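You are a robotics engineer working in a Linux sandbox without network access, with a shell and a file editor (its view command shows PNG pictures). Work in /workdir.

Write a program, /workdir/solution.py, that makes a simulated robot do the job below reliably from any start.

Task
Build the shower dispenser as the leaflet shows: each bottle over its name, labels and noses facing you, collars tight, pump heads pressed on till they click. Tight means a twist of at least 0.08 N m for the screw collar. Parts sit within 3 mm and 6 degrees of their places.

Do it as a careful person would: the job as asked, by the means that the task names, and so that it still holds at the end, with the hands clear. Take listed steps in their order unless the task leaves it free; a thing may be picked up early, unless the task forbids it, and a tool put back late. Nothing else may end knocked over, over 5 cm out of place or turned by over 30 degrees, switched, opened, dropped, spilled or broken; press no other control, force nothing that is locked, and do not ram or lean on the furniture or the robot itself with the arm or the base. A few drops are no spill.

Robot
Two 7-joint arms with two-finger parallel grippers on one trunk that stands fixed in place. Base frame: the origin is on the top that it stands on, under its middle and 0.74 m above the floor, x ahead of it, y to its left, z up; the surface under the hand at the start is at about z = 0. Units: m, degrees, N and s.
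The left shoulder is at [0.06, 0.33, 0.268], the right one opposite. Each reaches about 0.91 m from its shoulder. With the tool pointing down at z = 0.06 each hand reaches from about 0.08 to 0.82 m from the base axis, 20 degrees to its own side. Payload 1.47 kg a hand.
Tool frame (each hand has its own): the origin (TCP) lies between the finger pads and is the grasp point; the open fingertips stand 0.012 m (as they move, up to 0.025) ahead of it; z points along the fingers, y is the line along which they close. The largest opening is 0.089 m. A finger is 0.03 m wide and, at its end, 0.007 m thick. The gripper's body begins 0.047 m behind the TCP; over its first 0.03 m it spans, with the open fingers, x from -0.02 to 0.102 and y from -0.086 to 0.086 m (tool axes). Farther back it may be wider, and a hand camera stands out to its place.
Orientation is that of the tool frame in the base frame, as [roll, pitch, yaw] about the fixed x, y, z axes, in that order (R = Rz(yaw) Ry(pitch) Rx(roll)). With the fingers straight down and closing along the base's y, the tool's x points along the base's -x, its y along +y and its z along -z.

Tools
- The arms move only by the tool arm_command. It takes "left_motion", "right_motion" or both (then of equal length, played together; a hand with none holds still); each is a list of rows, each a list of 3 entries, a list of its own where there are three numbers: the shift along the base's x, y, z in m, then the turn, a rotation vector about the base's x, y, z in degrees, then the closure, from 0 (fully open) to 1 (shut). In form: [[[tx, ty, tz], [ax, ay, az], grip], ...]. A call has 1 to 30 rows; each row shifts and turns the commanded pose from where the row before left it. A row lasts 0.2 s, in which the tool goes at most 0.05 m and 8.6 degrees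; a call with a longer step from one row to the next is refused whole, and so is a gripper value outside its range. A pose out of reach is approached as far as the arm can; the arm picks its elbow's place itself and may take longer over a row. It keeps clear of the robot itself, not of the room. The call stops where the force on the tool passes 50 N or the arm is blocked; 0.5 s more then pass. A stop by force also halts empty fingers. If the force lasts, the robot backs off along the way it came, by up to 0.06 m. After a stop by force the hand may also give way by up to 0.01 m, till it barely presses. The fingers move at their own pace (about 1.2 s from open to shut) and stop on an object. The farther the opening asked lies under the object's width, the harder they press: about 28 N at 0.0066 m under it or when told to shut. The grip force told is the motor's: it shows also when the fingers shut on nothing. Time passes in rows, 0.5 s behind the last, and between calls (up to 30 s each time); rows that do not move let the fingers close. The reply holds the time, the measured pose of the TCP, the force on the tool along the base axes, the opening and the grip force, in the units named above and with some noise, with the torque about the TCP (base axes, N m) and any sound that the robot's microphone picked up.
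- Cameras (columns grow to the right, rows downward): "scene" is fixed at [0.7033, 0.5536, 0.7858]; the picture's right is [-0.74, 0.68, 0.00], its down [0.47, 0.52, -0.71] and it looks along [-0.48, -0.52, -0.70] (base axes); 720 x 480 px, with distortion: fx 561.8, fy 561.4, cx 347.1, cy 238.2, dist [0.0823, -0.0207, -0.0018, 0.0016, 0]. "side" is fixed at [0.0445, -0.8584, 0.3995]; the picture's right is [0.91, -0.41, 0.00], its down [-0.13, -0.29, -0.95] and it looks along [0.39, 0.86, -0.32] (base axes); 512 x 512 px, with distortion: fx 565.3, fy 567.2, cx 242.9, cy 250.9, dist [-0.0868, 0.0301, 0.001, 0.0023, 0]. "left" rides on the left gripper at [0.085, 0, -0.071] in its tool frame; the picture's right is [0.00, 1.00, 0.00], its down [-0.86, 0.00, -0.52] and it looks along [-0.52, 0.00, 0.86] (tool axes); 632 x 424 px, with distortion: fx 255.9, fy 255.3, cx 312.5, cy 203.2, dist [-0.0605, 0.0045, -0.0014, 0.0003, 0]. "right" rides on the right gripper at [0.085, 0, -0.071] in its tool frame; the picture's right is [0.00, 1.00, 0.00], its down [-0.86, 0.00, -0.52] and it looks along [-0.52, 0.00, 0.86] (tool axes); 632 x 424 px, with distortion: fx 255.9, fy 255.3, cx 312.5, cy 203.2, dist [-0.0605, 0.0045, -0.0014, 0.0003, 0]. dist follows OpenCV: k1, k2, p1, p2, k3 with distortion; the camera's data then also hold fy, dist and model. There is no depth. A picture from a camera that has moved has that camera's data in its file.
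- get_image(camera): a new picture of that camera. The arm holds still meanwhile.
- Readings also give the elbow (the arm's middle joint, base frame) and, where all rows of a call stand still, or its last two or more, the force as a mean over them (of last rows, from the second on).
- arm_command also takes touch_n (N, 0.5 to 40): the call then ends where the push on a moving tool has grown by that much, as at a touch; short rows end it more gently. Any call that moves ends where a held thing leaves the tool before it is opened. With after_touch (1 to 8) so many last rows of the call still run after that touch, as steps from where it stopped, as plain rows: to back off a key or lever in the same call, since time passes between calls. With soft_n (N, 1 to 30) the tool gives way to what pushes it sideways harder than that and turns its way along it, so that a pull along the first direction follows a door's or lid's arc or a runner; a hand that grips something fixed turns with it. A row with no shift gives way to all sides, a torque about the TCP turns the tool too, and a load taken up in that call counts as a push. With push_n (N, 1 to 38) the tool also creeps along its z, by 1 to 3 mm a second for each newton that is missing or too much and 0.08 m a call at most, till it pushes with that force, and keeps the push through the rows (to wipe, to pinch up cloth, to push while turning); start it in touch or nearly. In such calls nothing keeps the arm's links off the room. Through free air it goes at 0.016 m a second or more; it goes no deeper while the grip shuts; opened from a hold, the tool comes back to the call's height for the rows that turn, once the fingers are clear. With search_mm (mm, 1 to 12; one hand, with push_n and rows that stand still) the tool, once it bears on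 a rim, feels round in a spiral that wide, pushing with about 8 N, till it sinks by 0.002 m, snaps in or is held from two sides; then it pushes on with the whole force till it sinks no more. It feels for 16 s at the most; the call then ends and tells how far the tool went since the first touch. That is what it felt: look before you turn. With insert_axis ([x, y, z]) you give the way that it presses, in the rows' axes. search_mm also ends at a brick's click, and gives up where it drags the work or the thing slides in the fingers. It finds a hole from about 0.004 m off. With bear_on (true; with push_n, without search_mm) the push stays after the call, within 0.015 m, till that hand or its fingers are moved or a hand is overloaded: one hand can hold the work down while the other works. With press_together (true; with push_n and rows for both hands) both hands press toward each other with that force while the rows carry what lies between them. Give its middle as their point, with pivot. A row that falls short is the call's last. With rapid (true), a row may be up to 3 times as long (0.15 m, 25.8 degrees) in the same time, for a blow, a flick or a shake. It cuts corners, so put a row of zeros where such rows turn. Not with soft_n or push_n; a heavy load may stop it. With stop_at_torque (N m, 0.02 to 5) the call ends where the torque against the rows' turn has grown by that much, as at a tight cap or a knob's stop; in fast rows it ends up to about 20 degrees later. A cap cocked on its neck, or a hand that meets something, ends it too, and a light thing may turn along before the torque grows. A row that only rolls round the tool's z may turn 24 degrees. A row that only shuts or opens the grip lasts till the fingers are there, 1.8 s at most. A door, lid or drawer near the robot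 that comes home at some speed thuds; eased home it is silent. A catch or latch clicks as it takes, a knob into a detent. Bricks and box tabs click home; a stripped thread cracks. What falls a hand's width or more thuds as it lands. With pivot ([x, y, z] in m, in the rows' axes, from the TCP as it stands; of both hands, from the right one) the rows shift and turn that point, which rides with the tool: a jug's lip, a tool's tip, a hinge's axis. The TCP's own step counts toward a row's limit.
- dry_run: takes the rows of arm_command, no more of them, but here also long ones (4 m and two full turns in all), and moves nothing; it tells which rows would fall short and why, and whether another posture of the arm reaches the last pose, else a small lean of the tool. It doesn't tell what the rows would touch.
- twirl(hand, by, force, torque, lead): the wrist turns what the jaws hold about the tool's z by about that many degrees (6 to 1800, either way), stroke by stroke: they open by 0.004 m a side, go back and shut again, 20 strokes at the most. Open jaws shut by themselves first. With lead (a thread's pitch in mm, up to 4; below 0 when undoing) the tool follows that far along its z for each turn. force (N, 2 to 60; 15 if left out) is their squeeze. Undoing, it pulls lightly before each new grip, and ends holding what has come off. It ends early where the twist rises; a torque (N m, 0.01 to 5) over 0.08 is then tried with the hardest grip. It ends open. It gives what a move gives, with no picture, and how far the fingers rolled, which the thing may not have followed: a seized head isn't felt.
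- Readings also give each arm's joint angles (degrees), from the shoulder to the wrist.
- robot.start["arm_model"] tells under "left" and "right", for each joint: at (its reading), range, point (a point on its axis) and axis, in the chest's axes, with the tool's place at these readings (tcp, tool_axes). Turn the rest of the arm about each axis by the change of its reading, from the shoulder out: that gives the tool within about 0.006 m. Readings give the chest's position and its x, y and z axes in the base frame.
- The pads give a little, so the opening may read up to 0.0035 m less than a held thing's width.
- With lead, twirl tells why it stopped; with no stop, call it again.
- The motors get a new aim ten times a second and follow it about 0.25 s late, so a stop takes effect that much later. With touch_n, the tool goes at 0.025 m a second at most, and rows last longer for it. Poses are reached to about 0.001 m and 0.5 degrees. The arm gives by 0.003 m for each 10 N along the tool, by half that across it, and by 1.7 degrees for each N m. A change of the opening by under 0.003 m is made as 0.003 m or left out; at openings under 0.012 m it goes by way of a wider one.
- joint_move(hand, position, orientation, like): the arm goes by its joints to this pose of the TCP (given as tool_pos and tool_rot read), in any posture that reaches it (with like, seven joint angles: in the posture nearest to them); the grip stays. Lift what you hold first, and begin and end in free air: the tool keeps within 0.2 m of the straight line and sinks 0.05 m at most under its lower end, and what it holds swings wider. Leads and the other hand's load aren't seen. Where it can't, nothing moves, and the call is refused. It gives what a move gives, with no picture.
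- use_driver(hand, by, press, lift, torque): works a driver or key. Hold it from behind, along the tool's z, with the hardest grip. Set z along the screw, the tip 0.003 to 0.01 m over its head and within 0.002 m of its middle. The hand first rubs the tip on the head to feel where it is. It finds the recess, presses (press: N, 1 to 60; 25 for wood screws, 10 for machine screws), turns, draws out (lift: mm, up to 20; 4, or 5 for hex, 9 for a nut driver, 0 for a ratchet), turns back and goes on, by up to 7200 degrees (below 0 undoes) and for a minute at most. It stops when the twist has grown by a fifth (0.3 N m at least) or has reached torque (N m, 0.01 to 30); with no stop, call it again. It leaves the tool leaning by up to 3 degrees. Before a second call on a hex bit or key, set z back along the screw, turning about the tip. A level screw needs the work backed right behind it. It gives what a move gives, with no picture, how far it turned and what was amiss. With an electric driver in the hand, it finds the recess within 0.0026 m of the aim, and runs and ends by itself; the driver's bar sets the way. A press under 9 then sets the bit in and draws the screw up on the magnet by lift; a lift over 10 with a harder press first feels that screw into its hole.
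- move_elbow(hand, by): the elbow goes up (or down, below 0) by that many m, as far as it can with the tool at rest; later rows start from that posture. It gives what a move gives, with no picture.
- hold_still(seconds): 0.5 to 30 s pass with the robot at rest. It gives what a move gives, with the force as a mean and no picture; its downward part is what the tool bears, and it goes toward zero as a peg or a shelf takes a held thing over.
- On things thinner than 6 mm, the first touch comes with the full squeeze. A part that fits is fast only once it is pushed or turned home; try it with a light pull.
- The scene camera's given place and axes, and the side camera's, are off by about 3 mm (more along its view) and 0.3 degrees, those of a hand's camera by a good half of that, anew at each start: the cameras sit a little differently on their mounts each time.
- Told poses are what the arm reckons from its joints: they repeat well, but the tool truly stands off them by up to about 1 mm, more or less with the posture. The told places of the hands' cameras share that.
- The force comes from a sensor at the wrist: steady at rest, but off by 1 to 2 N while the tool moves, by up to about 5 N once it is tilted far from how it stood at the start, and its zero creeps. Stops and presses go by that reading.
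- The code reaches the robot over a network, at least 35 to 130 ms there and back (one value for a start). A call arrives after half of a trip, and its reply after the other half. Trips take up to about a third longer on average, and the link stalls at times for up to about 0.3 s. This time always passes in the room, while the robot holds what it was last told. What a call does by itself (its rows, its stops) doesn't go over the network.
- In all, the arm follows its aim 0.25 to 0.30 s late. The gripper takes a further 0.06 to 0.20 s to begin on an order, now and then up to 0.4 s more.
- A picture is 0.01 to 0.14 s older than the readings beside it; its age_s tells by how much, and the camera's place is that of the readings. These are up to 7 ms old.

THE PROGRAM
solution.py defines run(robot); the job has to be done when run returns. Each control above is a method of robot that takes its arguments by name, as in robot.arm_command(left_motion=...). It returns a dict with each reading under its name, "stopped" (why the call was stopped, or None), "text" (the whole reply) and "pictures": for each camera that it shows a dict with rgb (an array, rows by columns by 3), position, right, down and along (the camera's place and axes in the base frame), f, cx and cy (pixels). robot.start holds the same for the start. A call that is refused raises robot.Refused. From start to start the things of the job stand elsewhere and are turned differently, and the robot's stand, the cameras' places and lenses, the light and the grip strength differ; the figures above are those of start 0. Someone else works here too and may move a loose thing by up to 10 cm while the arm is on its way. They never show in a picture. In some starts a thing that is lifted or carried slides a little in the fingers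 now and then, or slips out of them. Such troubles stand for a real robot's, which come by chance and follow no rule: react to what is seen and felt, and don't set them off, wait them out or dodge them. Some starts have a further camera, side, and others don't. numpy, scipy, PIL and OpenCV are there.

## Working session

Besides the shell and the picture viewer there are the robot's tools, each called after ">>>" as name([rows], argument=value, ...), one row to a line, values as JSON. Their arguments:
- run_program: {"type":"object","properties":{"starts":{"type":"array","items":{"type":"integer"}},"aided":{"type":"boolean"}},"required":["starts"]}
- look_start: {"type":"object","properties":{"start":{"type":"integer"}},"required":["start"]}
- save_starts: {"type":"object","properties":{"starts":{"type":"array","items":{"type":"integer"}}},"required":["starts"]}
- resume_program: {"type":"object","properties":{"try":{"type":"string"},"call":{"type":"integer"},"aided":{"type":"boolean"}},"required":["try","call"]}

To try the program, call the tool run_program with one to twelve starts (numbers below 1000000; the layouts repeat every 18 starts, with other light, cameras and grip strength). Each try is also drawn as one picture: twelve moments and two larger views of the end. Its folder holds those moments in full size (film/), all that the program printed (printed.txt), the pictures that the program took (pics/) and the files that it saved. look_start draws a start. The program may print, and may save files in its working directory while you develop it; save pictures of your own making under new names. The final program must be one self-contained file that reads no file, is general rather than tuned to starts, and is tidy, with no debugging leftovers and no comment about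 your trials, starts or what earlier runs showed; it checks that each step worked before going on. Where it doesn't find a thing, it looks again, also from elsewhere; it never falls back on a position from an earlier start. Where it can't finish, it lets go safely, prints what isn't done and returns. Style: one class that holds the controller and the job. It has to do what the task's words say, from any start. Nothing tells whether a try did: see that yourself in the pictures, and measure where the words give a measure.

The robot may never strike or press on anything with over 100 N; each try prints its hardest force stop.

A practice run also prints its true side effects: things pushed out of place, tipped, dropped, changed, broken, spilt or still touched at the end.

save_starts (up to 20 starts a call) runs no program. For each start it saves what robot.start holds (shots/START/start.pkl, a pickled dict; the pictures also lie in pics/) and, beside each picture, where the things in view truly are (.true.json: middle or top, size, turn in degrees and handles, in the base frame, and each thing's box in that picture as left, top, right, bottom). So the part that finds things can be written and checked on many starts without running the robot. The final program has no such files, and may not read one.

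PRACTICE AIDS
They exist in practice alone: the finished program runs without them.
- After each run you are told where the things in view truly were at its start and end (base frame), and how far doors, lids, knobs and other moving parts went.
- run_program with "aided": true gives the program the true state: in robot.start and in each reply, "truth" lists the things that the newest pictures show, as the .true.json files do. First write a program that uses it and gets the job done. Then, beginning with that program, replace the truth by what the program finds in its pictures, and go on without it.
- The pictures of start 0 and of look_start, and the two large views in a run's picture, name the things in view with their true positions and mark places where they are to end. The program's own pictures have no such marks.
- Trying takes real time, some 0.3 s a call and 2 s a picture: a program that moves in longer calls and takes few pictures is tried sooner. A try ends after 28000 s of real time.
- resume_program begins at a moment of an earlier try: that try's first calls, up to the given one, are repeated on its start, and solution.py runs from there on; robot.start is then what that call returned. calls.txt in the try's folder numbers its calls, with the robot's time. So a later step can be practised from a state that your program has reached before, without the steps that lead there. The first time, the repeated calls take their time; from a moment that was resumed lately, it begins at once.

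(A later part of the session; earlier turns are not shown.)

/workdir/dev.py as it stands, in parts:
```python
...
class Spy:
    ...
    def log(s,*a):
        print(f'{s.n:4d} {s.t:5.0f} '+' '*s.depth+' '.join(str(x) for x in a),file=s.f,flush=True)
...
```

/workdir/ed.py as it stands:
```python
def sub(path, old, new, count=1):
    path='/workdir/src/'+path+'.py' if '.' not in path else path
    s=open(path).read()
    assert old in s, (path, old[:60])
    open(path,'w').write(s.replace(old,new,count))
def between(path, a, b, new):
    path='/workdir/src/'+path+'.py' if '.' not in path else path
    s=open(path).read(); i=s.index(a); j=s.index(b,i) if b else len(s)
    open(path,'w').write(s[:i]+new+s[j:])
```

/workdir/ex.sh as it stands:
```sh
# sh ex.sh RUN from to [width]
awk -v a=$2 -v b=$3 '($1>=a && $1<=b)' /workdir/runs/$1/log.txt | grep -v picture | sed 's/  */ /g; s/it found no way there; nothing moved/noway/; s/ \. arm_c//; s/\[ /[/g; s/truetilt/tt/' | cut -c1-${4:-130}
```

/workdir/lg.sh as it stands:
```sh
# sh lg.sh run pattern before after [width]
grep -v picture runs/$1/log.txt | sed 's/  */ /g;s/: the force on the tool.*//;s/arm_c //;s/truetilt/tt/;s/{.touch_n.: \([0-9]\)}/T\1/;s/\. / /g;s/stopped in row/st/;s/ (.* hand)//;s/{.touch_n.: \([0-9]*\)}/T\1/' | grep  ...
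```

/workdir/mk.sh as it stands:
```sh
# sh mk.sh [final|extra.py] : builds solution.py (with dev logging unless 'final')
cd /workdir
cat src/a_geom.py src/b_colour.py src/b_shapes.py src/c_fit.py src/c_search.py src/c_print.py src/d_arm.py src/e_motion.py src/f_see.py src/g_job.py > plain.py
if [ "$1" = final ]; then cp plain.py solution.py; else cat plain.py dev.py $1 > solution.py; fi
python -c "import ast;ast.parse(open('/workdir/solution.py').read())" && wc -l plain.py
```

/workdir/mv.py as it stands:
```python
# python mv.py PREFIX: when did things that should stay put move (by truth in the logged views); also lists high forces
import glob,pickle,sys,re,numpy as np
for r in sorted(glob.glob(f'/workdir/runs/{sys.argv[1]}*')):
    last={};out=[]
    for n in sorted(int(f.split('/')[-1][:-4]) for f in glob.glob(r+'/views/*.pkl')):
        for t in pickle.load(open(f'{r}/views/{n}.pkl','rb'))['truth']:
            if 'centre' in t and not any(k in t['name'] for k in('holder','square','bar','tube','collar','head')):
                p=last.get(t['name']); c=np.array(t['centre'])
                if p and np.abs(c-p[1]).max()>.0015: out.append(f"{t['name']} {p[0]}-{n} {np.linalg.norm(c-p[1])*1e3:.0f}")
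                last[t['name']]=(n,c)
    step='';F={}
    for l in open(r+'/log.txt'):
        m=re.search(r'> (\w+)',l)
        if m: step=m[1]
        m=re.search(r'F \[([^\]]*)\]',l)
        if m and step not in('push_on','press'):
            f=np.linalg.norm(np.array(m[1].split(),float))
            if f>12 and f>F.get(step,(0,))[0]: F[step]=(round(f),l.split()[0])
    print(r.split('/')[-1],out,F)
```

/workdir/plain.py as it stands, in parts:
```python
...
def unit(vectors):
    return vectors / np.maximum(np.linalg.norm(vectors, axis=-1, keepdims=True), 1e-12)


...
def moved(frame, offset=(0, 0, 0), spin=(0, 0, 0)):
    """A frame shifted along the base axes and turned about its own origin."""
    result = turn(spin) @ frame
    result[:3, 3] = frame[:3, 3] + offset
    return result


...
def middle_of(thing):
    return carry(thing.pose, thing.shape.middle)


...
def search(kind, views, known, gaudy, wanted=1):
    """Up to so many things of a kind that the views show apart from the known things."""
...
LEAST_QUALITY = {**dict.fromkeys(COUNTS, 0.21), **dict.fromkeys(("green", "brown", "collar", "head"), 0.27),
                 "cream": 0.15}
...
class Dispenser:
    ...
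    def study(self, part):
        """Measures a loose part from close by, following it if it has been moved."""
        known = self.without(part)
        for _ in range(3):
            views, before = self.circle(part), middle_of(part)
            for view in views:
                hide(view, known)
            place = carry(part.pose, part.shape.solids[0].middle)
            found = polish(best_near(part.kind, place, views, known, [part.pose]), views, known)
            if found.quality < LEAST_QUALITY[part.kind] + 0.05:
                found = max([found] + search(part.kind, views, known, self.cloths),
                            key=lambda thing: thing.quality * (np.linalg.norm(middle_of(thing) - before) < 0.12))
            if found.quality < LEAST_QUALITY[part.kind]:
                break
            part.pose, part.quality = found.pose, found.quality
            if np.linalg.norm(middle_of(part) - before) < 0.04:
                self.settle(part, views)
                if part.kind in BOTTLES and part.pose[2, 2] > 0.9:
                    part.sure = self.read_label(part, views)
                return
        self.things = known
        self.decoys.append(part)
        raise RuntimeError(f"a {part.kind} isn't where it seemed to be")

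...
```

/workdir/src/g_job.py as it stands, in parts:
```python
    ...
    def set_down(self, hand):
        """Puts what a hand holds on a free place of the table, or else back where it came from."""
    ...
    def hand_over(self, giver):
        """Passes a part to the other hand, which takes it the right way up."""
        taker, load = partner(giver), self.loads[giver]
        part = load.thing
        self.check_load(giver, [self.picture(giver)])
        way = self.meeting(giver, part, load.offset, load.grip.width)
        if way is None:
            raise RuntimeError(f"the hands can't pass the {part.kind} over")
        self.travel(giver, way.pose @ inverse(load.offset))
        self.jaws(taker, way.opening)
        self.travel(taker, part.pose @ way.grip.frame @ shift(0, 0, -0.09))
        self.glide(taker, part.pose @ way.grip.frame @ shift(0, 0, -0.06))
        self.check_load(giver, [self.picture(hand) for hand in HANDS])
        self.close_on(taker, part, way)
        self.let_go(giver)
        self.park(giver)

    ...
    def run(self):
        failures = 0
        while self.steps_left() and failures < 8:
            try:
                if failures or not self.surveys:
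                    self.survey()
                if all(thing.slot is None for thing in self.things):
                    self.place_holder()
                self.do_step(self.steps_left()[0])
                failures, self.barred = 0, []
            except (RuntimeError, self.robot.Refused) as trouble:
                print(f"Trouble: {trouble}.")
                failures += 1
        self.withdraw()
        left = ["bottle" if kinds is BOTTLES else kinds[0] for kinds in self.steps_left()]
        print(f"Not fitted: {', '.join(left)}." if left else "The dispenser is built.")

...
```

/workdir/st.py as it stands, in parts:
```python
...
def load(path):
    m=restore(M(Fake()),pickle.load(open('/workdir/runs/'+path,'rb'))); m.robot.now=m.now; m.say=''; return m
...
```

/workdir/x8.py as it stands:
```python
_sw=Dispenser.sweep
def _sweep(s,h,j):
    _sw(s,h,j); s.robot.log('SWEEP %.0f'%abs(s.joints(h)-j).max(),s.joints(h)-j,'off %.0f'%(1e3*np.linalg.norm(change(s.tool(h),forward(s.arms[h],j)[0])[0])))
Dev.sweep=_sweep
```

```bash
cd /workdir && cat > ta.py <<'EOF'
from ed import *
sub('f_see','''        """Measures a loose part from close by, following it if it has been moved."""
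''','''        """Measures a loose part from close by, following it if it has been moved.

        A faint outline will do where it lies just where the earlier views had it.
        """
''')
sub('f_see','''            if found.quality < LEAST_QUALITY[part.kind]:
                break
            part.pose, part.quality = found.pose, found.quality
            if np.linalg.norm(middle_of(part) - before) < 0.04:
''','''            strayed = np.linalg.norm(middle_of(found) - before)
            if found.quality < LEAST_QUALITY[part.kind] and (found.quality < 0.19 or strayed > 0.004):
                break
            part.pose, part.quality = found.pose, found.quality
            if strayed < 0.04:
''')
sub('g_job','failures < 8','failures < 12')
EOF
python ta.py; sh mk.sh x8.py; sh ex.sh 026_start169 560 581 130 | head -30; sh ex.sh 026_start167 616 680 130 | grep -v "joint\|picture" | head -20
```

```text
2108 plain.py
 560 1369 r p [231.1 -257.5 129.5] F [-0.1 0.2 -0.4] o 88.7 
 561 1369 < study cpu2 head [201.3 -231. 18.4] y-89.9 t0.0 q0.62 ERR [-0.7 -1. -0.6] dy0.1 tt 0 
 561 1369 < way_to_grip cpu1 way(left fin=True open=0.048 cost=3.5 dir=[0. 0. -10.])
 561 1369 > take head [201.3 -231. 18.4] y-89.9 t0.0 q0.62 way(left fin=True open=0.048 cost=3.5 dir=[0. 0. -10.])
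 562 1373 r p [231.2 -257.8 169.1] F [0. 0.1 -0.6] o 88.7 
 563 1375 . joint r p [189.3 -560.2 360.3] F [0.1 -0.1 -0.5] o 88.7 
 564 1377 l p [189.9 559.8 360.1] F [0.3 0.3 -0.5] o 47.3 
 565 1379 . joint l p [495.4 274.5 304.2] F [0.3 0. -0.3] o 47.3 
 566 1379 REFUSED joint_move noway
 567 1381 . joint l p [350.2 149.9 400.4] F [0.1 0. -0.5] o 47.3 
 568 1381 REFUSED joint_move noway
 569 1383 . joint l p [352.3 405.1 382.8] F [0. -0.2 -0.3] o 47.3 
 570 1385 . joint l p [189.8 560.5 360.2] F [0. -0.2 -0.3] o 47.3 
 571 1387 . joint l p [495.8 275.1 303.7] F [-0.2 0.2 -0.7] o 47.3 
 572 1387 REFUSED joint_move noway
 573 1388 l p [495.9 276. 330.1] F [-0.5 0. -0.5] o 47.3 
 574 1389 l p [495.8 276. 329.9] F [-0.2 0.2 -0.4] o 47.3 
 575 1389 REFUSED joint_move noway
 576 1391 . joint l p [349.5 149.7 400.4] F [0.1 0.2 -0.4] o 47.3 
 577 1391 REFUSED joint_move noway
 578 1394 . joint l p [352.5 403.7 383.1] F [0. 0. -0.4] o 47.3 
 579 1396 . joint l p [189.4 559.4 360.3] F [-0.1 -0.1 -0.1] o 47.3 
 580 1399 . joint l p [495. 276.8 304. ] F [0. 0.1 -0.1] o 47.3 
 581 1399 REFUSED joint_move noway
 581 1399 !! take the left arm finds no free way
 581 1399 > survey
 616 1418 < check_load q0.84 d [0.3 0. 0.1] [-0. 0.4 -1.1] head [340.3 -417.2 20. ] y61.1 t90.4 q0.75 ERR [-0.7 -0.2 -1. ] dy-0.9 
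 616 1418 !! hand_over the hands can't pass the head over
 616 1418 > survey
 617 1421 r p [320.1 -425.5 86.3] F [0.2 0.2 -0.3] o 16.8 
 618 1425 r p [320.6 -425.3 329.5] F [0.3 0.2 -0.4] o 16.8 
 619 1426 r p [320. -400.1 370.4] F [-0.2 -0.2 -0.1] o 16.8 
 619 1426 SWEEP 2 [-2.1 -0. 1.2 -0. 0.9 0.1 -1.2] off 0
 621 1428 l p [190.1 559.7 360. ] F [-0.4 -0.2 0.1] o 88.7 
 634 1448 r p [372.1 -224.2 423.7] F [0.1 -0.1 -0.5] o 16.8 
 634 1448 SWEEP 7 [-7.3 -0.1 5.3 0.1 2.2 0. -2.4] off 1
 636 1452 r p [298.7 -19.3 459.7] F [0.1 0.3 -0.2] o 16.8 
 636 1452 SWEEP 13 [-13.1 -0.3 11. 0.2 2.2 0. -2.2] off 1
 639 1457 r p [480.2 -100.2 460.1] F [0. -0.3 -0.2] o 16.8 
 639 1457 SWEEP 8 [6.9 -0.4 -7.9 0.6 0.9 -0.6 -0.6] off 0
 642 1460 r p [299.9 -119.9 459.1] F [0. -0.1 -0.1] o 16.8 
 642 1460 SWEEP 5 [-4.8 0. 3. 0. 1.7 0.2 -1.5] off 1
 645 1463 r p [423.3 -217.2 466.6] F [-0.2 0. -0.5] o 16.8 
 645 1463 SWEEP 13 [12.8 -0.3 -10.3 -0. -2.3 0.1 1.9] off 1
 647 1467 r p [499.9 -380.3 460.4] F [0. -0.1 -0.3] o 16.8 
 647 1467 SWEEP 11 [11.5 0. -11.3 -0.1 -0.2 0.1 -0. ] off 1
```

```bash
cd /workdir && awk '$1>=648' runs/026_start167/log.txt | grep " > \|check_load" | cut -c1-150 | head -8; cat > ta.py <<'EOF'
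from st import *
import glob,re
m=load('026_start169/state_take.pkl')
R=[]
for d in sorted(glob.glob('runs/02[2-6]_start*')):
    L=open(d+'/log.txt').read().split('\n')
    for i,l in enumerate(L):
        g=re.search(r'\. (joint|arm_c) ([lr]) .*?p \[(.*?)\]',l)
        if g:
            p=np.array(g.group(3).split(),float)*1e-3; s=1 if g.group(2)=='l' else -1
            if s*p[1]<-0.05:
                a=np.array([.06,.33*s]); u=unit(p[:2]-a); v=np.array([.04,0])-a
                R.append((abs(u[0]*v[1]-u[1]*v[0]),d[5:],g.group(1),g.group(2),p*1e3))
seen=set()
for r in sorted(R,key=lambda r:r[0]):
    if r[1:4] not in seen and len(seen)<14: seen.add(r[1:4]); print('%.3f'%r[0],*r[1:])
print()
for d in sorted(glob.glob('runs/02[2-6]_start*')):
    L=open(d+'/log.txt').read().split('\n'); last=None
    for i,l in enumerate(L):
        if 'REFUSED' in l:
            k=max(k for k in range(i) if ' > ' in L[k])
            if k!=last: print(d[5:],re.sub(r'\s+',' ',L[k])[:110])
            last=k
EOF
python ta.py
```

```text
 654  1476  > find_things
 654  1476 > do_step
 654  1476  > set_down right
 657  1482   < check_load q0.81 d [0.2 0.1 0.2] [-0.1 -0.2  0.9] head [ 340.1 -416.9   47.8] y55.0 t91.4 q0.75 ERR [-0.9 -0.9 -0.2] dy-3.0 truetilt 91
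 661  1492  > study head [ 340.2 -417.2    7.9] y58.2 t90.8 q0.75
 670  1510  > take head [ 340.  -417.     7.8] y59.0 t90.7 q0.72 way(right fin=False open=0.040 cost=6.8 dir=[-9.6 -2.6 -0.9])
 678  1529  > hand_over right
 679  1529   < check_load q0.86 d [ 0.4 -0.   0.1] [ 0.1  0.3 -0.5] head [ 341.2 -416.9   20.7] y61.4 t90.4 q0.72 ERR [-0.8 -0.9 -0.3] dy-1.6 truetilt
0.098 022_start106 arm_c r [167.1 106.4  79.7]
0.099 022_start106 joint r [167.9 106.3 239.3]
0.100 023_start137 arm_c r [180.6 146.6 328.9]
0.101 023_start137 joint r [181.  146.2 327.9]
0.104 022_start124 joint r [180.5 123.4 155.9]
0.104 025_start154 arm_c l [ 179.  -116.9  108.8]
0.104 026_start160 joint r [181.  123.8 156. ]
0.104 024_start142 joint r [181.2 124.2 155.7]
0.106 024_start137 joint r [178.2 104.1 156.1]
0.107 022_start137 joint r [180.2 104.1 156.2]
0.107 025_start155 joint r [180.1 103.5 156.2]
0.108 025_start154 joint l [ 182.9 -109.5  197.5]
0.109 023_start136 arm_c l [ 196.3 -150.8   37.3]
0.109 023_start136 joint l [ 196.7 -151.3  278.5]

022_start105  552 1400 > insert right
022_start113  599 1421 > set_down right
022_start121  588 1382 > hand_over right
022_start127  412 983 > insert right
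022_start130  810 1886 > hand_over right
022_start130  929 2083 > set_down right
022_start137  509 1179 > insert right
023_start129  649 1501 > take head [ 284.3 -292.5 15.3] y139.3 t75.0 q0.47 way(left fin=False open=0.054 cost=24.1 dir=[-9.
023_start132  185 452 > set_down left
023_start132  214 533 > survey
023_start133  53 119 > rake collar [ 290.8 -300.9 18.4] y43.2 t0.0 q0.52 right
023_start133  496 1291 > take collar [ 284.6 -298.7 18.3] y116.9 t0.0 q0.52 way(left fin=True open=0.056 cost=6.7 dir=[-4.8
023_start133  559 1416 > set_down left
023_start133  566 1425 > survey
023_start133  587 1425 > survey
023_start133  608 1425 > survey
023_start133  629 1425 > survey
023_start133  650 1425 > survey
023_start133  671 1425 > survey
023_start133  692 1425 > set_down left
024_start133  416 1053 > take collar [ 289.4 -300.9 18.6] y-2.8 t0.0 q0.53 way(left fin=True open=0.056 cost=8.3 dir=[ 3.5 
024_start146  513 1367 > take head [ 191.7 -220.7 17.7] y-72.8 t0.0 q0.58 way(left fin=True open=0.048 cost=5.5 dir=[ 0. -0
025_start151  405 984 > take collar [ 290.9 -300.6 18.3] y-122.1 t0.0 q0.51 way(left fin=True open=0.056 cost=8.3 dir=[ 1.3
025_start155  618 1638 > insert right
026_start164  476 1220 > take head [ 191.5 -220.2 17.4] y-72.6 t0.0 q0.40 way(left fin=True open=0.048 cost=5.6 dir=[ 0. -0
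026_start169  561 1369 > take head [ 201.3 -231. 18.4] y-89.9 t0.0 q0.62 way(left fin=True open=0.048 cost=3.5 dir=[ 0. 0. 
026_start169  709 1594 > take head [ 201.3 -230.9 18.5] y-90.1 t0.0 q0.68 way(left fin=True open=0.048 cost=4.1 dir=[ 0. 0.
```

```bash
cd /workdir && cat > ta.py <<'EOF'
from ed import *
sub('g_job','''        """Passes a part to the other hand, which takes it the right way up."""''','''        """Passes a part to the other hand, which takes it the right way up; sets it down if it sits too badly."""''')
sub('g_job','''            raise RuntimeError(f"the hands can't pass the {part.kind} over")
''','''            self.set_down(giver)
            return
''')
EOF
python ta.py; sh mk.sh x8.py; rm -rf runs/01[0-8]_start*/views runs/01[0-9]_start*/pics runs/02[0-3]_start*/pics; du -sh runs
```

```text
2109 plain.py
9.1G	runs
```

>>> run_program(starts=[170,171,172,173,174,175,176,177,178,179,180,181], aided=true)

```text
start 170: the program ran to its end; ended at 1581 s after 703 calls; force stops 0; side effects: none; picture: runs/027_start170/film.png
truly, at the start (base frame, m): slate holder middle [0.352, -0.039, 0.068], turned -153.0 degrees; square green bottle middle [0.495, 0.213, 0.068], turned 55.0 degrees; square cream bottle middle [0.368, 0.17, 0.076], turned -148.0 degrees; square brown bottle middle [0.489, 0.312, 0.068], turned 111.0 degrees; locking bar middle [0.3, 0.234, 0.02], turned -95.0 degrees; dip-tube pump middle [0.44, -0.275, 0.088], turned -90.0 degrees; dip-tube pump middle [0.44, -0.33, 0.088], turned -90.0 degrees; dip-tube pump middle [0.44, -0.385, 0.088], turned -90.0 degrees; screw collar middle [0.374, -0.259, 0.019], turned 93.0 degrees; pump head middle [0.302, -0.275, 0.019], turned -90.0 degrees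; screw collar middle [0.37, -0.33, 0.019], turned -90.0 degrees; pump head middle [0.306, -0.344, 0.019], turned 73.0 degrees; screw collar middle [0.385, -0.422, 0.019], turned -118.0 degrees; pump head middle [0.31, -0.408, 0.02], turned 162.0 degrees; dispenser leaflet middle [0.618, -0.083, 0.133], turned -92.0 degrees; yellow t-shirt middle [0.606, -0.492, 0.031], its own corners (two of the hem, then the upper outer ends) [[0.574, -0.503, 0.009], [0.6, -0.51, 0.001], [0.664, -0.578, 0.001], [0.579, -0.392, 0.002]], the middle of its top edge [0.649, -0.475, 0.002], 22% lying open
truly, at the end (base frame, m): slate holder middle [0.337, -0.053, 0.068], turned -89.0 degrees; square green bottle middle [0.336, 0.014, 0.082], turned -89.0 degrees; square cream bottle middle [0.337, -0.053, 0.082], turned -89.0 degrees; square brown bottle middle [0.338, -0.119, 0.082], turned -89.0 degrees; locking bar middle [0.337, -0.053, 0.125], turned -89.0 degrees; dip-tube pump middle [0.336, 0.014, 0.107], turned -36.0 degrees; dip-tube pump middle [0.337, -0.053, 0.107], turned -32.0 degrees; dip-tube pump middle [0.338, -0.119, 0.107], turned 80.0 degrees; screw collar middle [0.336, 0.014, 0.143], turned 102.0 degrees; pump head middle [0.32, 0.014, 0.184], turned -89.0 degrees; screw collar middle [0.337, -0.053, 0.143], turned -73.0 degrees; pump head middle [0.322, -0.054, 0.184], turned -90.0 degrees; screw collar middle [0.338, -0.119, 0.143], turned 83.0 degrees; pump head middle [0.323, -0.119, 0.184], turned -89.0 degrees; pump board middle [0.369, -0.33, 0.065], turned -90.0 degrees
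Trouble: the green slipped out of the left hand.
The dispenser is built.

start 171: the program ran to its end; ended at 1422 s after 617 calls; force stops 0; side effects: none; picture: runs/027_start171/film.png
truly, at the start (base frame, m): slate holder middle [0.35, -0.001, 0.068], turned -169.0 degrees; square green bottle middle [0.486, 0.242, 0.068], turned -113.0 degrees; square cream bottle middle [0.411, 0.147, 0.076], turned 34.0 degrees; square brown bottle middle [0.413, 0.33, 0.076], turned 102.0 degrees; locking bar middle [0.315, 0.24, 0.02], turned -90.0 degrees; dip-tube pump middle [0.44, -0.275, 0.088], turned -90.0 degrees; dip-tube pump middle [0.44, -0.33, 0.088], turned -90.0 degrees; dip-tube pump middle [0.44, -0.385, 0.088], turned -90.0 degrees; screw collar middle [0.37, -0.275, 0.019], turned -90.0 degrees; pump head middle [0.302, -0.275, 0.019], turned -90.0 degrees; screw collar middle [0.342, -0.379, 0.019], turned -114.0 degrees; pump head middle [0.302, -0.33, 0.019], turned -90.0 degrees; screw collar middle [0.276, -0.408, 0.019], turned -63.0 degrees; pump head middle [0.285, -0.21, 0.01], turned 167.0 degrees; pump board middle [0.37, -0.33, 0.065], turned -90.0 degrees; dispenser leaflet middle [0.615, -0.085, 0.133], turned -88.0 degrees
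truly, at the end (base frame, m): slate holder middle [0.409, -0.06, 0.068], turned -90.0 degrees; square green bottle middle [0.41, 0.006, 0.082], turned -90.0 degrees; square cream bottle middle [0.409, -0.06, 0.082], turned -91.0 degrees; square brown bottle middle [0.409, -0.126, 0.082], turned -90.0 degrees; locking bar middle [0.409, -0.06, 0.125], turned 90.0 degrees; dip-tube pump middle [0.409, 0.006, 0.107], turned 78.0 degrees; dip-tube pump middle [0.408, -0.061, 0.107], turned 98.0 degrees; dip-tube pump middle [0.409, -0.127, 0.107], turned 50.0 degrees; screw collar middle [0.41, 0.006, 0.143], turned -88.0 degrees; pump head middle [0.393, -0.06, 0.184], turned -91.0 degrees; screw collar middle [0.409, -0.06, 0.143], turned -132.0 degrees; pump head middle [0.393, -0.127, 0.184], turned -90.0 degrees; screw collar middle [0.409, -0.126, 0.143], turned -135.0 degrees; pump head middle [0.393, 0.006, 0.184], turned -90.0 degrees; pump board middle [0.37, -0.33, 0.065], turned -90.0 degrees
The dispenser is built.

start 172: the program ran to its end; ended at 1710 s after 780 calls; force stops 0; side effects: none; picture: runs/027_start172/film.png
truly, at the start (base frame, m): slate holder middle [0.29, -0.109, 0.068], turned -91.0 degrees; square green bottle middle [0.475, 0.165, 0.023], turned 119.0 degrees; square cream bottle middle [0.36, 0.267, 0.076], turned -92.0 degrees; square brown bottle middle [0.485, 0.234, 0.023], turned -69.0 degrees; locking bar middle [0.272, 0.185, 0.02], turned -92.0 degrees; dip-tube pump middle [0.39, -0.325, 0.088], turned -90.0 degrees; dip-tube pump middle [0.39, -0.38, 0.088], turned -90.0 degrees; dip-tube pump middle [0.39, -0.435, 0.088], turned -90.0 degrees; screw collar middle [0.326, -0.286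, 0.019], turned -27.0 degrees; pump head middle [0.274, -0.289, 0.011], turned 5.0 degrees; screw collar middle [0.212, -0.322, 0.017], turned -107.0 degrees; pump head middle [0.252, -0.38, 0.019], turned -90.0 degrees; screw collar middle [0.315, -0.487, 0.016], turned 70.0 degrees; pump head middle [0.251, -0.451, 0.019], turned -93.0 degrees; dispenser leaflet middle [0.558, -0.125, 0.133], turned -90.0 degrees; pump board middle [0.32, -0.38, 0.065], turned -90.0 degrees
truly, at the end (base frame, m): slate holder middle [0.367, -0.091, 0.068], turned -90.0 degrees; square green bottle middle [0.366, -0.024, 0.082], turned -90.0 degrees; square cream bottle middle [0.367, -0.091, 0.082], turned -89.0 degrees; square brown bottle middle [0.367, -0.156, 0.082], turned -90.0 degrees; locking bar middle [0.367, -0.091, 0.125], turned 90.0 degrees; dip-tube pump middle [0.366, -0.025, 0.107], turned 13.0 degrees; dip-tube pump middle [0.367, -0.091, 0.107], turned 173.0 degrees; dip-tube pump middle [0.368, -0.156, 0.107], turned -4.0 degrees; screw collar middle [0.366, -0.024, 0.143], turned 122.0 degrees; pump head middle [0.35, -0.024, 0.184], turned -90.0 degrees; screw collar middle [0.367, -0.091, 0.143], turned -46.0 degrees; pump head middle [0.351, -0.091, 0.184], turned -89.0 degrees; screw collar middle [0.367, -0.156, 0.143], turned 163.0 degrees; pump head middle [0.353, -0.156, 0.185], turned -91.0 degrees; pump board middle [0.32, -0.38, 0.065], turned -90.0 degrees
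Trouble: the holder isn't where it was.
The dispenser is built.

start 173: the program ran to its end; ended at 1707 s after 762 calls; force stops 0; side effects: none; picture: runs/027_start173/film.png
truly, at the start (base frame, m): slate holder middle [0.235, 0.104, 0.068], turned -100.0 degrees; square green bottle middle [0.371, 0.195, 0.023], turned 158.0 degrees; square cream bottle middle [0.36, 0.421, 0.073], turned 135.0 degrees; square brown bottle middle [0.374, 0.34, 0.068], turned 165.0 degrees; locking bar middle [0.215, 0.39, 0.02], turned -90.0 degrees; dip-tube pump middle [0.34, -0.125, 0.088], turned -90.0 degrees; dip-tube pump middle [0.34, -0.18, 0.088], turned -90.0 degrees; dip-tube pump middle [0.34, -0.235, 0.088], turned -90.0 degrees; screw collar middle [0.291, -0.129, 0.019], turned -29.0 degrees; pump head middle [0.197, -0.077, 0.019], turned -144.0 degrees; screw collar middle [0.362, -0.288, 0.016], turned -93.0 degrees; pump head middle [0.149, -0.151, 0.011], turned -78.0 degrees; screw collar middle [0.272, -0.264, 0.019], turned 31.0 degrees; pump head middle [0.189, -0.265, 0.019], turned -40.0 degrees; pump board middle [0.27, -0.18, 0.065], turned -90.0 degrees; dispenser leaflet middle [0.513, 0.083, 0.133], turned -89.0 degrees
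truly, at the end (base frame, m): slate holder middle [0.163, 0.115, 0.068], turned -90.0 degrees; square green bottle middle [0.164, 0.181, 0.082], turned -90.0 degrees; square cream bottle middle [0.164, 0.115, 0.082], turned -91.0 degrees; square brown bottle middle [0.163, 0.05, 0.082], turned -90.0 degrees; locking bar middle [0.164, 0.115, 0.125], turned 90.0 degrees; dip-tube pump middle [0.164, 0.181, 0.107], turned -17.0 degrees; dip-tube pump middle [0.164, 0.115, 0.107], turned 85.0 degrees; dip-tube pump middle [0.163, 0.049, 0.107], turned -19.0 degrees; screw collar middle [0.164, 0.181, 0.143], turned 90.0 degrees; pump head middle [0.148, 0.181, 0.184], turned -91.0 degrees; screw collar middle [0.163, 0.05, 0.143], turned 12.0 degrees; pump head middle [0.149, 0.115, 0.184], turned -90.0 degrees; screw collar middle [0.164, 0.115, 0.143], turned -93.0 degrees; pump head middle [0.147, 0.049, 0.184], turned -90.0 degrees; bottle board middle [0.26, 0.39, 0.008], turned -90.0 degrees
Trouble: the holder isn't where it was.
The dispenser is built.

start 174: the program ran to its end; ended at 1512 s after 659 calls; force stops 0; side effects: none; picture: runs/027_start174/film.png
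truly, at the start (base frame, m): slate holder middle [0.354, -0.097, 0.068], turned 37.0 degrees; square green bottle middle [0.469, 0.083, 0.068], turned 176.0 degrees; square cream bottle middle [0.386, 0.256, 0.076], turned 16.0 degrees; square brown bottle middle [0.369, 0.159, 0.076], turned 96.0 degrees; locking bar middle [0.301, 0.18, 0.02], turned -86.0 degrees; dip-tube pump middle [0.44, -0.325, 0.088], turned -90.0 degrees; dip-tube pump middle [0.44, -0.38, 0.088], turned -90.0 degrees; dip-tube pump middle [0.44, -0.435, 0.088], turned -90.0 degrees; screw collar middle [0.366, -0.247, 0.011], turned 91.0 degrees; pump head middle [0.375, -0.314, 0.019], turned -148.0 degrees; screw collar middle [0.37, -0.38, 0.019], turned -90.0 degrees; pump head middle [0.262, -0.313, 0.011], turned 177.0 degrees; screw collar middle [0.387, -0.464, 0.019], turned -58.0 degrees; pump head middle [0.301, -0.533, 0.011], turned -86.0 degrees; pump board middle [0.37, -0.38, 0.065], turned -90.0 degrees; yellow t-shirt middle [0.606, -0.542, 0.031], its own corners (two of the hem, then the upper outer ends) [[0.574, -0.553, 0.009], [0.6, -0.56, 0.001], [0.664, -0.628, 0.001], [0.579, -0.442, 0.002]], the middle of its top edge [0.649, -0.525, 0.002], 22% lying open
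truly, at the end (base frame, m): slate holder middle [0.22, -0.066, 0.068], turned -90.0 degrees; square green bottle middle [0.221, -0.001, 0.082], turned -90.0 degrees; square cream bottle middle [0.221, -0.066, 0.082], turned -90.0 degrees; square brown bottle middle [0.22, -0.133, 0.082], turned -91.0 degrees; locking bar middle [0.22, -0.066, 0.125], turned 90.0 degrees; dip-tube pump middle [0.222, 0.0, 0.107], turned -33.0 degrees; dip-tube pump middle [0.221, -0.066, 0.107], turned 58.0 degrees; dip-tube pump middle [0.22, -0.132, 0.107], turned -16.0 degrees; screw collar middle [0.221, -0.001, 0.143], turned 161.0 degrees; pump head middle [0.205, -0.066, 0.185], turned -91.0 degrees; screw collar middle [0.221, -0.066, 0.143], turned -132.0 degrees; pump head middle [0.206, 0.0, 0.184], turned -90.0 degrees; screw collar middle [0.22, -0.133, 0.143], turned 118.0 degrees; pump head middle [0.204, -0.132, 0.184], turned -90.0 degrees; pump board middle [0.37, -0.38, 0.065], turned -90.0 degrees
The dispenser is built.

start 175: the program ran to its end; ended at 1727 s after 802 calls; force stops 0; side effects: none; picture: runs/027_start175/film.png
truly, at the start (base frame, m): slate holder middle [0.337, 0.086, 0.068], turned 141.0 degrees; square green bottle middle [0.472, 0.28, 0.068], turned 35.0 degrees; square cream bottle middle [0.482, 0.352, 0.068], turned 88.0 degrees; square brown bottle middle [0.42, 0.423, 0.076], turned 170.0 degrees; locking bar middle [0.315, 0.39, 0.02], turned -90.0 degrees; dip-tube pump middle [0.44, -0.125, 0.088], turned -90.0 degrees; dip-tube pump middle [0.44, -0.18, 0.088], turned -90.0 degrees; dip-tube pump middle [0.44, -0.235, 0.088], turned -90.0 degrees; screw collar middle [0.311, -0.079, 0.018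], turned 93.0 degrees; pump head middle [0.368, -0.087, 0.019], turned -149.0 degrees; screw collar middle [0.39, -0.182, 0.019], turned -14.0 degrees; pump head middle [0.294, -0.329, 0.011], turned -95.0 degrees; screw collar middle [0.362, -0.254, 0.019], turned 171.0 degrees; pump head middle [0.273, -0.205, 0.019], turned 178.0 degrees; pump board middle [0.37, -0.18, 0.065], turned -90.0 degrees; dispenser leaflet middle [0.623, 0.03, 0.133], turned -89.0 degrees
truly, at the end (base frame, m): slate holder middle [0.337, 0.118, 0.068], turned -90.0 degrees; square green bottle middle [0.336, 0.184, 0.082], turned -89.0 degrees; square cream bottle middle [0.338, 0.119, 0.082], turned -89.0 degrees; square brown bottle middle [0.338, 0.053, 0.082], turned -90.0 degrees; locking bar middle [0.337, 0.118, 0.125], turned -89.0 degrees; dip-tube pump middle [0.337, 0.184, 0.107], turned -60.0 degrees; dip-tube pump middle [0.338, 0.118, 0.107], turned 10.0 degrees; dip-tube pump middle [0.337, 0.053, 0.107], turned 35.0 degrees; screw collar middle [0.338, 0.053, 0.143], turned 9.0 degrees; pump head middle [0.321, 0.183, 0.184], turned -88.0 degrees; screw collar middle [0.338, 0.119, 0.143], turned 17.0 degrees; pump head middle [0.322, 0.053, 0.184], turned -91.0 degrees; screw collar middle [0.336, 0.184, 0.143], turned -170.0 degrees; pump head middle [0.322, 0.118, 0.184], turned -89.0 degrees; bottle board middle [0.36, 0.39, 0.008], turned -90.0 degrees
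Trouble: the right hand didn't get hold of a collar.
The dispenser is built.

start 176: the program ran to its end; ended at 1663 s after 733 calls; force stops 0; side effects: none; picture: runs/027_start176/film.png
truly, at the start (base frame, m): slate holder middle [0.361, -0.016, 0.068], turned 172.0 degrees; square green bottle middle [0.507, 0.246, 0.062], turned 89.0 degrees; square cream bottle middle [0.49, 0.426, 0.068], turned -25.0 degrees; square brown bottle middle [0.507, 0.358, 0.023], turned -23.0 degrees; locking bar middle [0.313, 0.33, 0.02], turned -90.0 degrees; dip-tube pump middle [0.44, -0.175, 0.088], turned -90.0 degrees; dip-tube pump middle [0.44, -0.23, 0.088], turned -90.0 degrees; dip-tube pump middle [0.44, -0.285, 0.088], turned -90.0 degrees; screw collar middle [0.391, -0.157, 0.019], turned 19.0 degrees; pump head middle [0.302, -0.175, 0.019], turned -90.0 degrees; screw collar middle [0.37, -0.23, 0.019], turned -90.0 degrees; pump head middle [0.291, -0.23, 0.019], turned 19.0 degrees; screw collar middle [0.379, -0.29, 0.019], turned 100.0 degrees; pump head middle [0.303, -0.322, 0.019], turned 98.0 degrees; pump board middle [0.37, -0.23, 0.065], turned -90.0 degrees; dispenser leaflet middle [0.605, 0.04, 0.133], turned -90.0 degrees
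truly, at the end (base frame, m): slate holder middle [0.346, 0.044, 0.068], turned -90.0 degrees; square green bottle middle [0.345, 0.111, 0.082], turned -89.0 degrees; square cream bottle middle [0.346, 0.044, 0.082], turned -89.0 degrees; square brown bottle middle [0.346, -0.022, 0.082], turned -89.0 degrees; locking bar middle [0.346, 0.044, 0.125], turned 90.0 degrees; dip-tube pump middle [0.345, 0.11, 0.107], turned -41.0 degrees; dip-tube pump middle [0.346, 0.043, 0.107], turned 12.0 degrees; dip-tube pump middle [0.345, -0.022, 0.107], turned -46.0 degrees; screw collar middle [0.345, 0.111, 0.143], turned 13.0 degrees; pump head middle [0.329, 0.11, 0.184], turned -89.0 degrees; screw collar middle [0.346, 0.044, 0.143], turned -89.0 degrees; pump head middle [0.33, 0.043, 0.184], turned -89.0 degrees; screw collar middle [0.346, -0.022, 0.143], turned 144.0 degrees; pump head middle [0.33, -0.022, 0.184], turned -90.0 degrees
Trouble: the right hand didn't get hold of a head.
The dispenser is built.

start 177: the program ran to its end; ended at 1690 s after 745 calls; force stops 0; side effects: none; picture: runs/027_start177/film.png
truly, at the start (base frame, m): slate holder middle [0.242, 0.046, 0.068], turned -89.0 degrees; square green bottle middle [0.379, 0.314, 0.068], turned 17.0 degrees; square cream bottle middle [0.385, 0.402, 0.068], turned 48.0 degrees; square brown bottle middle [0.326, 0.218, 0.076], turned 90.0 degrees; locking bar middle [0.215, 0.34, 0.02], turned -90.0 degrees; dip-tube pump middle [0.34, -0.175, 0.088], turned -90.0 degrees; dip-tube pump middle [0.34, -0.23, 0.088], turned -90.0 degrees; dip-tube pump middle [0.34, -0.285, 0.088], turned -90.0 degrees; screw collar middle [0.294, -0.142, 0.019], turned 157.0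 degrees; pump head middle [0.201, -0.139, 0.019], turned -145.0 degrees; screw collar middle [0.376, -0.329, 0.016], turned 94.0 degrees; pump head middle [0.363, -0.125, 0.011], turned -98.0 degrees; screw collar middle [0.208, -0.253, 0.019], turned -102.0 degrees; pump head middle [0.228, -0.308, 0.019], turned -171.0 degrees; dispenser leaflet middle [0.511, 0.027, 0.133], turned -91.0 degrees; pump board middle [0.27, -0.23, 0.065], turned -90.0 degrees
truly, at the end (base frame, m): slate holder middle [0.242, 0.046, 0.068], turned -89.0 degrees; square green bottle middle [0.24, 0.113, 0.082], turned -89.0 degrees; square cream bottle middle [0.241, 0.047, 0.082], turned -89.0 degrees; square brown bottle middle [0.243, -0.019, 0.082], turned -89.0 degrees; locking bar middle [0.241, 0.046, 0.125], turned 91.0 degrees; dip-tube pump middle [0.24, 0.112, 0.107], turned 161.0 degrees; dip-tube pump middle [0.242, 0.047, 0.107], turned 87.0 degrees; dip-tube pump middle [0.243, -0.02, 0.107], turned -5.0 degrees; screw collar middle [0.243, -0.019, 0.143], turned -169.0 degrees; pump head middle [0.224, 0.112, 0.184], turned -89.0 degrees; screw collar middle [0.24, 0.113, 0.143], turned 117.0 degrees; pump head middle [0.227, -0.02, 0.183], turned -90.0 degrees; screw collar middle [0.241, 0.047, 0.143], turned -174.0 degrees; pump head middle [0.226, 0.046, 0.184], turned -89.0 degrees; bottle board middle [0.26, 0.34, 0.008], turned -90.0 degrees
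The dispenser is built.

start 178: the program ran to its end; ended at 1548 s after 683 calls; force stops 0; side effects: none; picture: runs/027_start178/film.png
truly, at the start (base frame, m): slate holder middle [0.229, 0.096, 0.068], turned -148.0 degrees; square green bottle middle [0.377, 0.476, 0.068], turned 132.0 degrees; square cream bottle middle [0.387, 0.365, 0.068], turned 179.0 degrees; square brown bottle middle [0.275, 0.358, 0.076], turned -80.0 degrees; locking bar middle [0.213, 0.395, 0.02], turned -89.0 degrees; dip-tube pump middle [0.34, -0.125, 0.088], turned -90.0 degrees; dip-tube pump middle [0.34, -0.18, 0.088], turned -90.0 degrees; dip-tube pump middle [0.34, -0.235, 0.088], turned -90.0 degrees; screw collar middle [0.223, -0.126, 0.019], turned 180.0 degrees; pump head middle [0.264, -0.056, 0.011], turned -87.0 degrees; screw collar middle [0.27, -0.18, 0.019], turned -90.0 degrees; pump head middle [0.202, -0.18, 0.019], turned -90.0 degrees; screw collar middle [0.173, -0.248, 0.019], turned -34.0 degrees; pump head middle [0.243, -0.299, 0.011], turned -1.0 degrees; dispenser leaflet middle [0.509, 0.054, 0.133], turned -94.0 degrees; pump board middle [0.27, -0.18, 0.065], turned -90.0 degrees
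truly, at the end (base frame, m): slate holder middle [0.3, 0.126, 0.068], turned -90.0 degrees; square green bottle middle [0.3, 0.192, 0.082], turned -90.0 degrees; square cream bottle middle [0.3, 0.127, 0.082], turned -90.0 degrees; square brown bottle middle [0.3, 0.061, 0.082], turned 90.0 degrees; locking bar middle [0.3, 0.127, 0.125], turned -90.0 degrees; dip-tube pump middle [0.301, 0.192, 0.107], turned 173.0 degrees; dip-tube pump middle [0.3, 0.126, 0.107], turned 9.0 degrees; dip-tube pump middle [0.3, 0.061, 0.107], turned 8.0 degrees; screw collar middle [0.3, 0.192, 0.143], turned 97.0 degrees; pump head middle [0.285, 0.192, 0.184], turned -89.0 degrees; screw collar middle [0.3, 0.127, 0.143], turned -81.0 degrees; pump head middle [0.284, 0.126, 0.184], turned -90.0 degrees; screw collar middle [0.3, 0.061, 0.143], turned -38.0 degrees; pump head middle [0.285, 0.061, 0.184], turned -91.0 degrees; bottle board middle [0.258, 0.396, 0.008], turned -89.0 degrees
Trouble: the right hand didn't get hold of a cream.
The dispenser is built.

start 179: the program ran to its end; ended at 1521 s after 654 calls; force stops 1, the hardest at 50 N; side effects: none; picture: runs/027_start179/film.png
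truly, at the start (base frame, m): slate holder middle [0.376, -0.01, 0.068], turned -63.0 degrees; square green bottle middle [0.487, 0.312, 0.068], turned -93.0 degrees; square cream bottle middle [0.43, 0.197, 0.076], turned -50.0 degrees; square brown bottle middle [0.389, 0.314, 0.076], turned 119.0 degrees; locking bar middle [0.315, 0.29, 0.02], turned -90.0 degrees; dip-tube pump middle [0.44, -0.225, 0.088], turned -90.0 degrees; dip-tube pump middle [0.44, -0.28, 0.088], turned -90.0 degrees; dip-tube pump middle [0.44, -0.335, 0.088], turned -90.0 degrees; screw collar middle [0.37, -0.225, 0.019], turned -90.0 degrees; pump head middle [0.307, -0.192, 0.019], turned -103.0 degrees; screw collar middle [0.37, -0.28, 0.019], turned -90.0 degrees; pump head middle [0.281, -0.266, 0.019], turned 111.0 degrees; screw collar middle [0.381, -0.382, 0.017], turned -113.0 degrees; pump head middle [0.299, -0.431, 0.011], turned -87.0 degrees; dispenser leaflet middle [0.597, -0.044, 0.133], turned -88.0 degrees; pump board middle [0.37, -0.28, 0.065], turned -90.0 degrees
truly, at the end (base frame, m): slate holder middle [0.405, 0.006, 0.068], turned -90.0 degrees; square green bottle middle [0.405, 0.073, 0.082], turned -89.0 degrees; square cream bottle middle [0.405, 0.007, 0.082], turned -90.0 degrees; square brown bottle middle [0.404, -0.06, 0.082], turned -90.0 degrees; locking bar middle [0.405, 0.006, 0.125], turned -90.0 degrees; dip-tube pump middle [0.405, 0.072, 0.107], turned -44.0 degrees; dip-tube pump middle [0.406, 0.007, 0.107], turned 0.0 degrees; dip-tube pump middle [0.404, -0.06, 0.107], turned 10.0 degrees; screw collar middle [0.405, 0.073, 0.143], turned -133.0 degrees; pump head middle [0.389, 0.072, 0.184], turned -89.0 degrees; screw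 collar middle [0.405, 0.007, 0.143], turned -85.0 degrees; pump head middle [0.39, 0.006, 0.183], turned -87.0 degrees; screw collar middle [0.404, -0.06, 0.143], turned -13.0 degrees; pump head middle [0.388, -0.06, 0.184], turned -90.0 degrees
The dispenser is built.

start 180: the program ran to its end; ended at 1382 s after 612 calls; force stops 0; side effects: none; picture: runs/027_start180/film.png
truly, at the start (base frame, m): slate holder middle [0.345, -0.038, 0.068], turned 179.0 degrees; square green bottle middle [0.402, 0.181, 0.076], turned -54.0 degrees; square cream bottle middle [0.487, 0.262, 0.068], turned -161.0 degrees; square brown bottle middle [0.378, 0.37, 0.076], turned -62.0 degrees; locking bar middle [0.305, 0.29, 0.02], turned -91.0 degrees; dip-tube pump middle [0.44, -0.225, 0.088], turned -90.0 degrees; dip-tube pump middle [0.44, -0.28, 0.088], turned -90.0 degrees; dip-tube pump middle [0.44, -0.335, 0.088], turned -90.0 degrees; screw collar middle [0.382, -0.194, 0.019], turned -151.0 degrees; pump head middle [0.302, -0.225, 0.019], turned -90.0 degrees; screw collar middle [0.377, -0.29, 0.019], turned 87.0 degrees; pump head middle [0.308, -0.298, 0.019], turned 53.0 degrees; screw collar middle [0.377, -0.355, 0.019], turned 168.0 degrees; pump head middle [0.281, -0.397, 0.011], turned -17.0 degrees; pump board middle [0.37, -0.28, 0.065], turned -90.0 degrees; dispenser leaflet middle [0.618, -0.016, 0.133], turned -92.0 degrees
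truly, at the end (base frame, m): slate holder middle [0.286, 0.007, 0.068], turned -90.0 degrees; square green bottle middle [0.286, 0.073, 0.082], turned -92.0 degrees; square cream bottle middle [0.287, 0.008, 0.082], turned -91.0 degrees; square brown bottle middle [0.287, -0.059, 0.082], turned -91.0 degrees; locking bar middle [0.286, 0.007, 0.125], turned 90.0 degrees; dip-tube pump middle [0.286, 0.073, 0.107], turned -23.0 degrees; dip-tube pump middle [0.287, 0.007, 0.107], turned -4.0 degrees; dip-tube pump middle [0.287, -0.058, 0.107], turned 17.0 degrees; screw collar middle [0.286, 0.073, 0.143], turned 172.0 degrees; pump head middle [0.271, 0.073, 0.184], turned -90.0 degrees; screw collar middle [0.287, 0.008, 0.143], turned 115.0 degrees; pump head middle [0.271, 0.007, 0.184], turned -91.0 degrees; screw collar middle [0.287, -0.059, 0.143], turned -151.0 degrees; pump head middle [0.271, -0.058, 0.184], turned -90.0 degrees
The dispenser is built.

start 181: the program ran to its end; ended at 1388 s after 624 calls; force stops 0; side effects: none; picture: runs/027_start181/film.png
truly, at the start (base frame, m): slate holder middle [0.281, 0.089, 0.068], turned -86.0 degrees; square green bottle middle [0.384, 0.456, 0.068], turned 43.0 degrees; square cream bottle middle [0.3, 0.475, 0.076], turned -90.0 degrees; square brown bottle middle [0.316, 0.294, 0.076], turned 107.0 degrees; locking bar middle [0.215, 0.39, 0.02], turned -90.0 degrees; dip-tube pump middle [0.34, -0.125, 0.088], turned -90.0 degrees; dip-tube pump middle [0.34, -0.18, 0.088], turned -90.0 degrees; dip-tube pump middle [0.34, -0.235, 0.088], turned -90.0 degrees; screw collar middle [0.262, -0.076, 0.016], turned 171.0 degrees; pump head middle [0.202, -0.125,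 0.019], turned -90.0 degrees; screw collar middle [0.27, -0.18, 0.019], turned -90.0 degrees; pump head middle [0.191, -0.06, 0.01], turned 173.0 degrees; screw collar middle [0.278, -0.267, 0.019], turned 14.0 degrees; pump head middle [0.182, -0.244, 0.019], turned 142.0 degrees; dispenser leaflet middle [0.504, 0.066, 0.133], turned -87.0 degrees; pump board middle [0.27, -0.18, 0.065], turned -90.0 degrees
truly, at the end (base frame, m): slate holder middle [0.308, 0.103, 0.068], turned -90.0 degrees; square green bottle middle [0.308, 0.17, 0.082], turned -90.0 degrees; square cream bottle middle [0.307, 0.104, 0.082], turned -89.0 degrees; square brown bottle middle [0.307, 0.037, 0.082], turned -90.0 degrees; locking bar middle [0.308, 0.103, 0.125], turned -90.0 degrees; dip-tube pump middle [0.308, 0.17, 0.107], turned 7.0 degrees; dip-tube pump middle [0.307, 0.104, 0.107], turned 23.0 degrees; dip-tube pump middle [0.306, 0.037, 0.107], turned -53.0 degrees; screw collar middle [0.308, 0.17, 0.143], turned 130.0 degrees; pump head middle [0.291, 0.104, 0.184], turned -90.0 degrees; screw collar middle [0.307, 0.104, 0.143], turned -53.0 degrees; pump head middle [0.292, 0.17, 0.183], turned -89.0 degrees; screw collar middle [0.307, 0.037, 0.143], turned -106.0 degrees; pump head middle [0.291, 0.037, 0.184], turned -89.0 degrees; bottle board middle [0.26, 0.39, 0.008], turned -90.0 degrees
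The dispenser is built.
```

```bash
cd /workdir; python mv.py 027 | grep -v "\[\] {}"; python mo.py 027; grep "brown\|cream\|!!" runs/027_start178/log.txt | grep -v "check_load\|measure" | cut -c1-170 | head -30; sh lg.sh 027_start179 "force" 8 3 170 1
```

```text
027_start170 [] {'slide_holder': (13, '52')}
027_start171 [] {'slide_holder': (14, '61')}
027_start173 [] {'slide_holder': (13, '101')}
027_start174 [] {'slide_holder': (13, '51')}
027_start176 [] {'slide_holder': (14, '64')}
027_start177 ['yellow t-shirt 58-81 3'] {'aim_nose': (29, '736')}
027_start178 ['dispenser leaflet 126-142 7'] {'slide_holder': (15, '58')}
027_start179 [] {'slide_holder': (16, '56'), 'aim_nose': (29, '573')}
027_start180 [] {'slide_holder': (14, '54')}
027_start181 [] {'aim_nose': (28, '511')}
027_start172 27 holder [90.  4.]
027_start173 29 holder [-71.  10.]
  27    43   < adopt cpu0 brown [274.9 358.4  73.9] y-170.8 t0.5 q0.61 ERR [-0.1  0.4 -2.1] dy-90.8 truetilt 0 
  27    43   < adopt cpu0 cream [ 441.5 -128.8   72.9] y-3.4 t18.1 q0.19 ERR [  54.5 -493.8    4.9] dy177.6 truetilt 0 
  68   188  > study brown [274.4 358.8  74. ] y-170.8 t0.3 q0.61
  83   239   < read_label cpu1 brown [274.8 358.3  74.3] y99.3 t0.0 q0.51 ERR [-0.2  0.3 -1.7] dy179.3 truetilt 0 True
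  83   239  < study cpu3 brown [274.8 358.3  74.3] y99.3 t0.0 q0.51 ERR [-0.2  0.3 -1.7] dy179.3 truetilt 0 
  83   239  > take brown [274.8 358.3  74.3] y99.3 t0.0 q0.51 way(left fin=True open=0.070 cost=0.0 dir=[  0.   0. -10.])
 111   286  > study cream [ 441.5 -128.8   72.9] y-3.4 t18.1 q0.19
 122   305   < read_label cpu0 cream [ 438.9 -126.5   75.6] y-92.5 t11.8 q0.16 ERR [  51.9 -491.5    7.6] dy88.5 truetilt 0 True
 122   305  < study cpu3 cream [ 438.9 -126.5   75.6] y-92.5 t11.8 q0.16 ERR [  51.9 -491.5    7.6] dy88.5 truetilt 0 
 122   305  > take cream [ 438.9 -126.5   75.6] y-92.5 t11.8 q0.16 way(right fin=False open=0.070 cost=6.5 dir=[  0.   0. -10.])
 135   329   !! take the right hand didn't get hold of a cream
 164   376   < adopt cpu0 cream [387.  365.2  66.5] y-1.1 t0.3 q0.38 ERR [ 0.   0.2 -1.5] dy179.9 truetilt 0 
 164   376  > study cream [387.  365.2  66.5] y-1.1 t0.3 q0.38
 182   427   < read_label cpu1 cream [387.3 365.   66.7] y177.9 t0.0 q0.39 ERR [ 0.3  0.  -1.3] dy-1.1 truetilt 0 True
 182   427  < study cpu3 cream [387.3 365.   66.7] y177.9 t0.0 q0.39 ERR [ 0.3  0.  -1.3] dy-1.1 truetilt 0 
 182   427  > take cream [387.3 365.   66.7] y177.9 t0.0 q0.39 way(left fin=True open=0.070 cost=0.0 dir=[  0.   0. -10.])
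 337 762  joint r p [403.3 73.1 250 ] F [-0.5 0.5 -0.1] o 42.4 
 338 763  r p [403.1 73 211.6] F [-0.4 0.5 0.1] o 42.4 
 339 764  r p [403 72.9 211.5] F [-0.4 0.5 0 ] o 47.1 
 340 764 < measure d [ 0.7 0.4 -3.4] [ 0.1 -0.1 -120 ] q0.57 collar [403.9 73.5 148.6] y-89.7 t0.1 q0.48 ERR [-0.1 0.5 -3.4] dy0.0 tt 0
 340 764 < measure d [-0.4 0.4 -0 ] [-0 -0 -0.] q0.29 pump [402.8 73.4 106.4] y-44.8 t0.0 q0.52 ERR [-1.2 0.4 -0.6] dy0.0 tt 0
 340 764 > twirl right collar [403.9 73.5 148.6] y-89.7 t0.1 q0.48 1300
 341 765  r p [403.1 73.1 206.9] F [-0.4 0.6 0.1] o 47.1 
 342 770  r T5 p [403.4 73.7 166.9] F [-0.4 0.6 0 ] o 47.1 
 343 847  twirl r {'by': 1151.0288906611468, 'force': 15, 'torque': 0.15, 'lead': 3.0} p [401.2 72.7 158.8] F [-0.4 0.7 0.1] o 47.1 the twist at the wrist rose to the tor
 344 848  r p [401.2 72.7 158.8] F [-0.3 0.6 0.1] o 47.1 
 345 850  r p [400.9 72.7 210.8] F [-0.4 0.4 0.1] o 47.1 
 346 850 < measure d [-0.6 -0.5 -5.8] [-0 0.2 -0 ] q0.25 collar [403.3 72.9 142.8] y-89.7 t0.1 q0.48 ERR [-0.7 0.9 -0.2] dy0.0 tt 0
```

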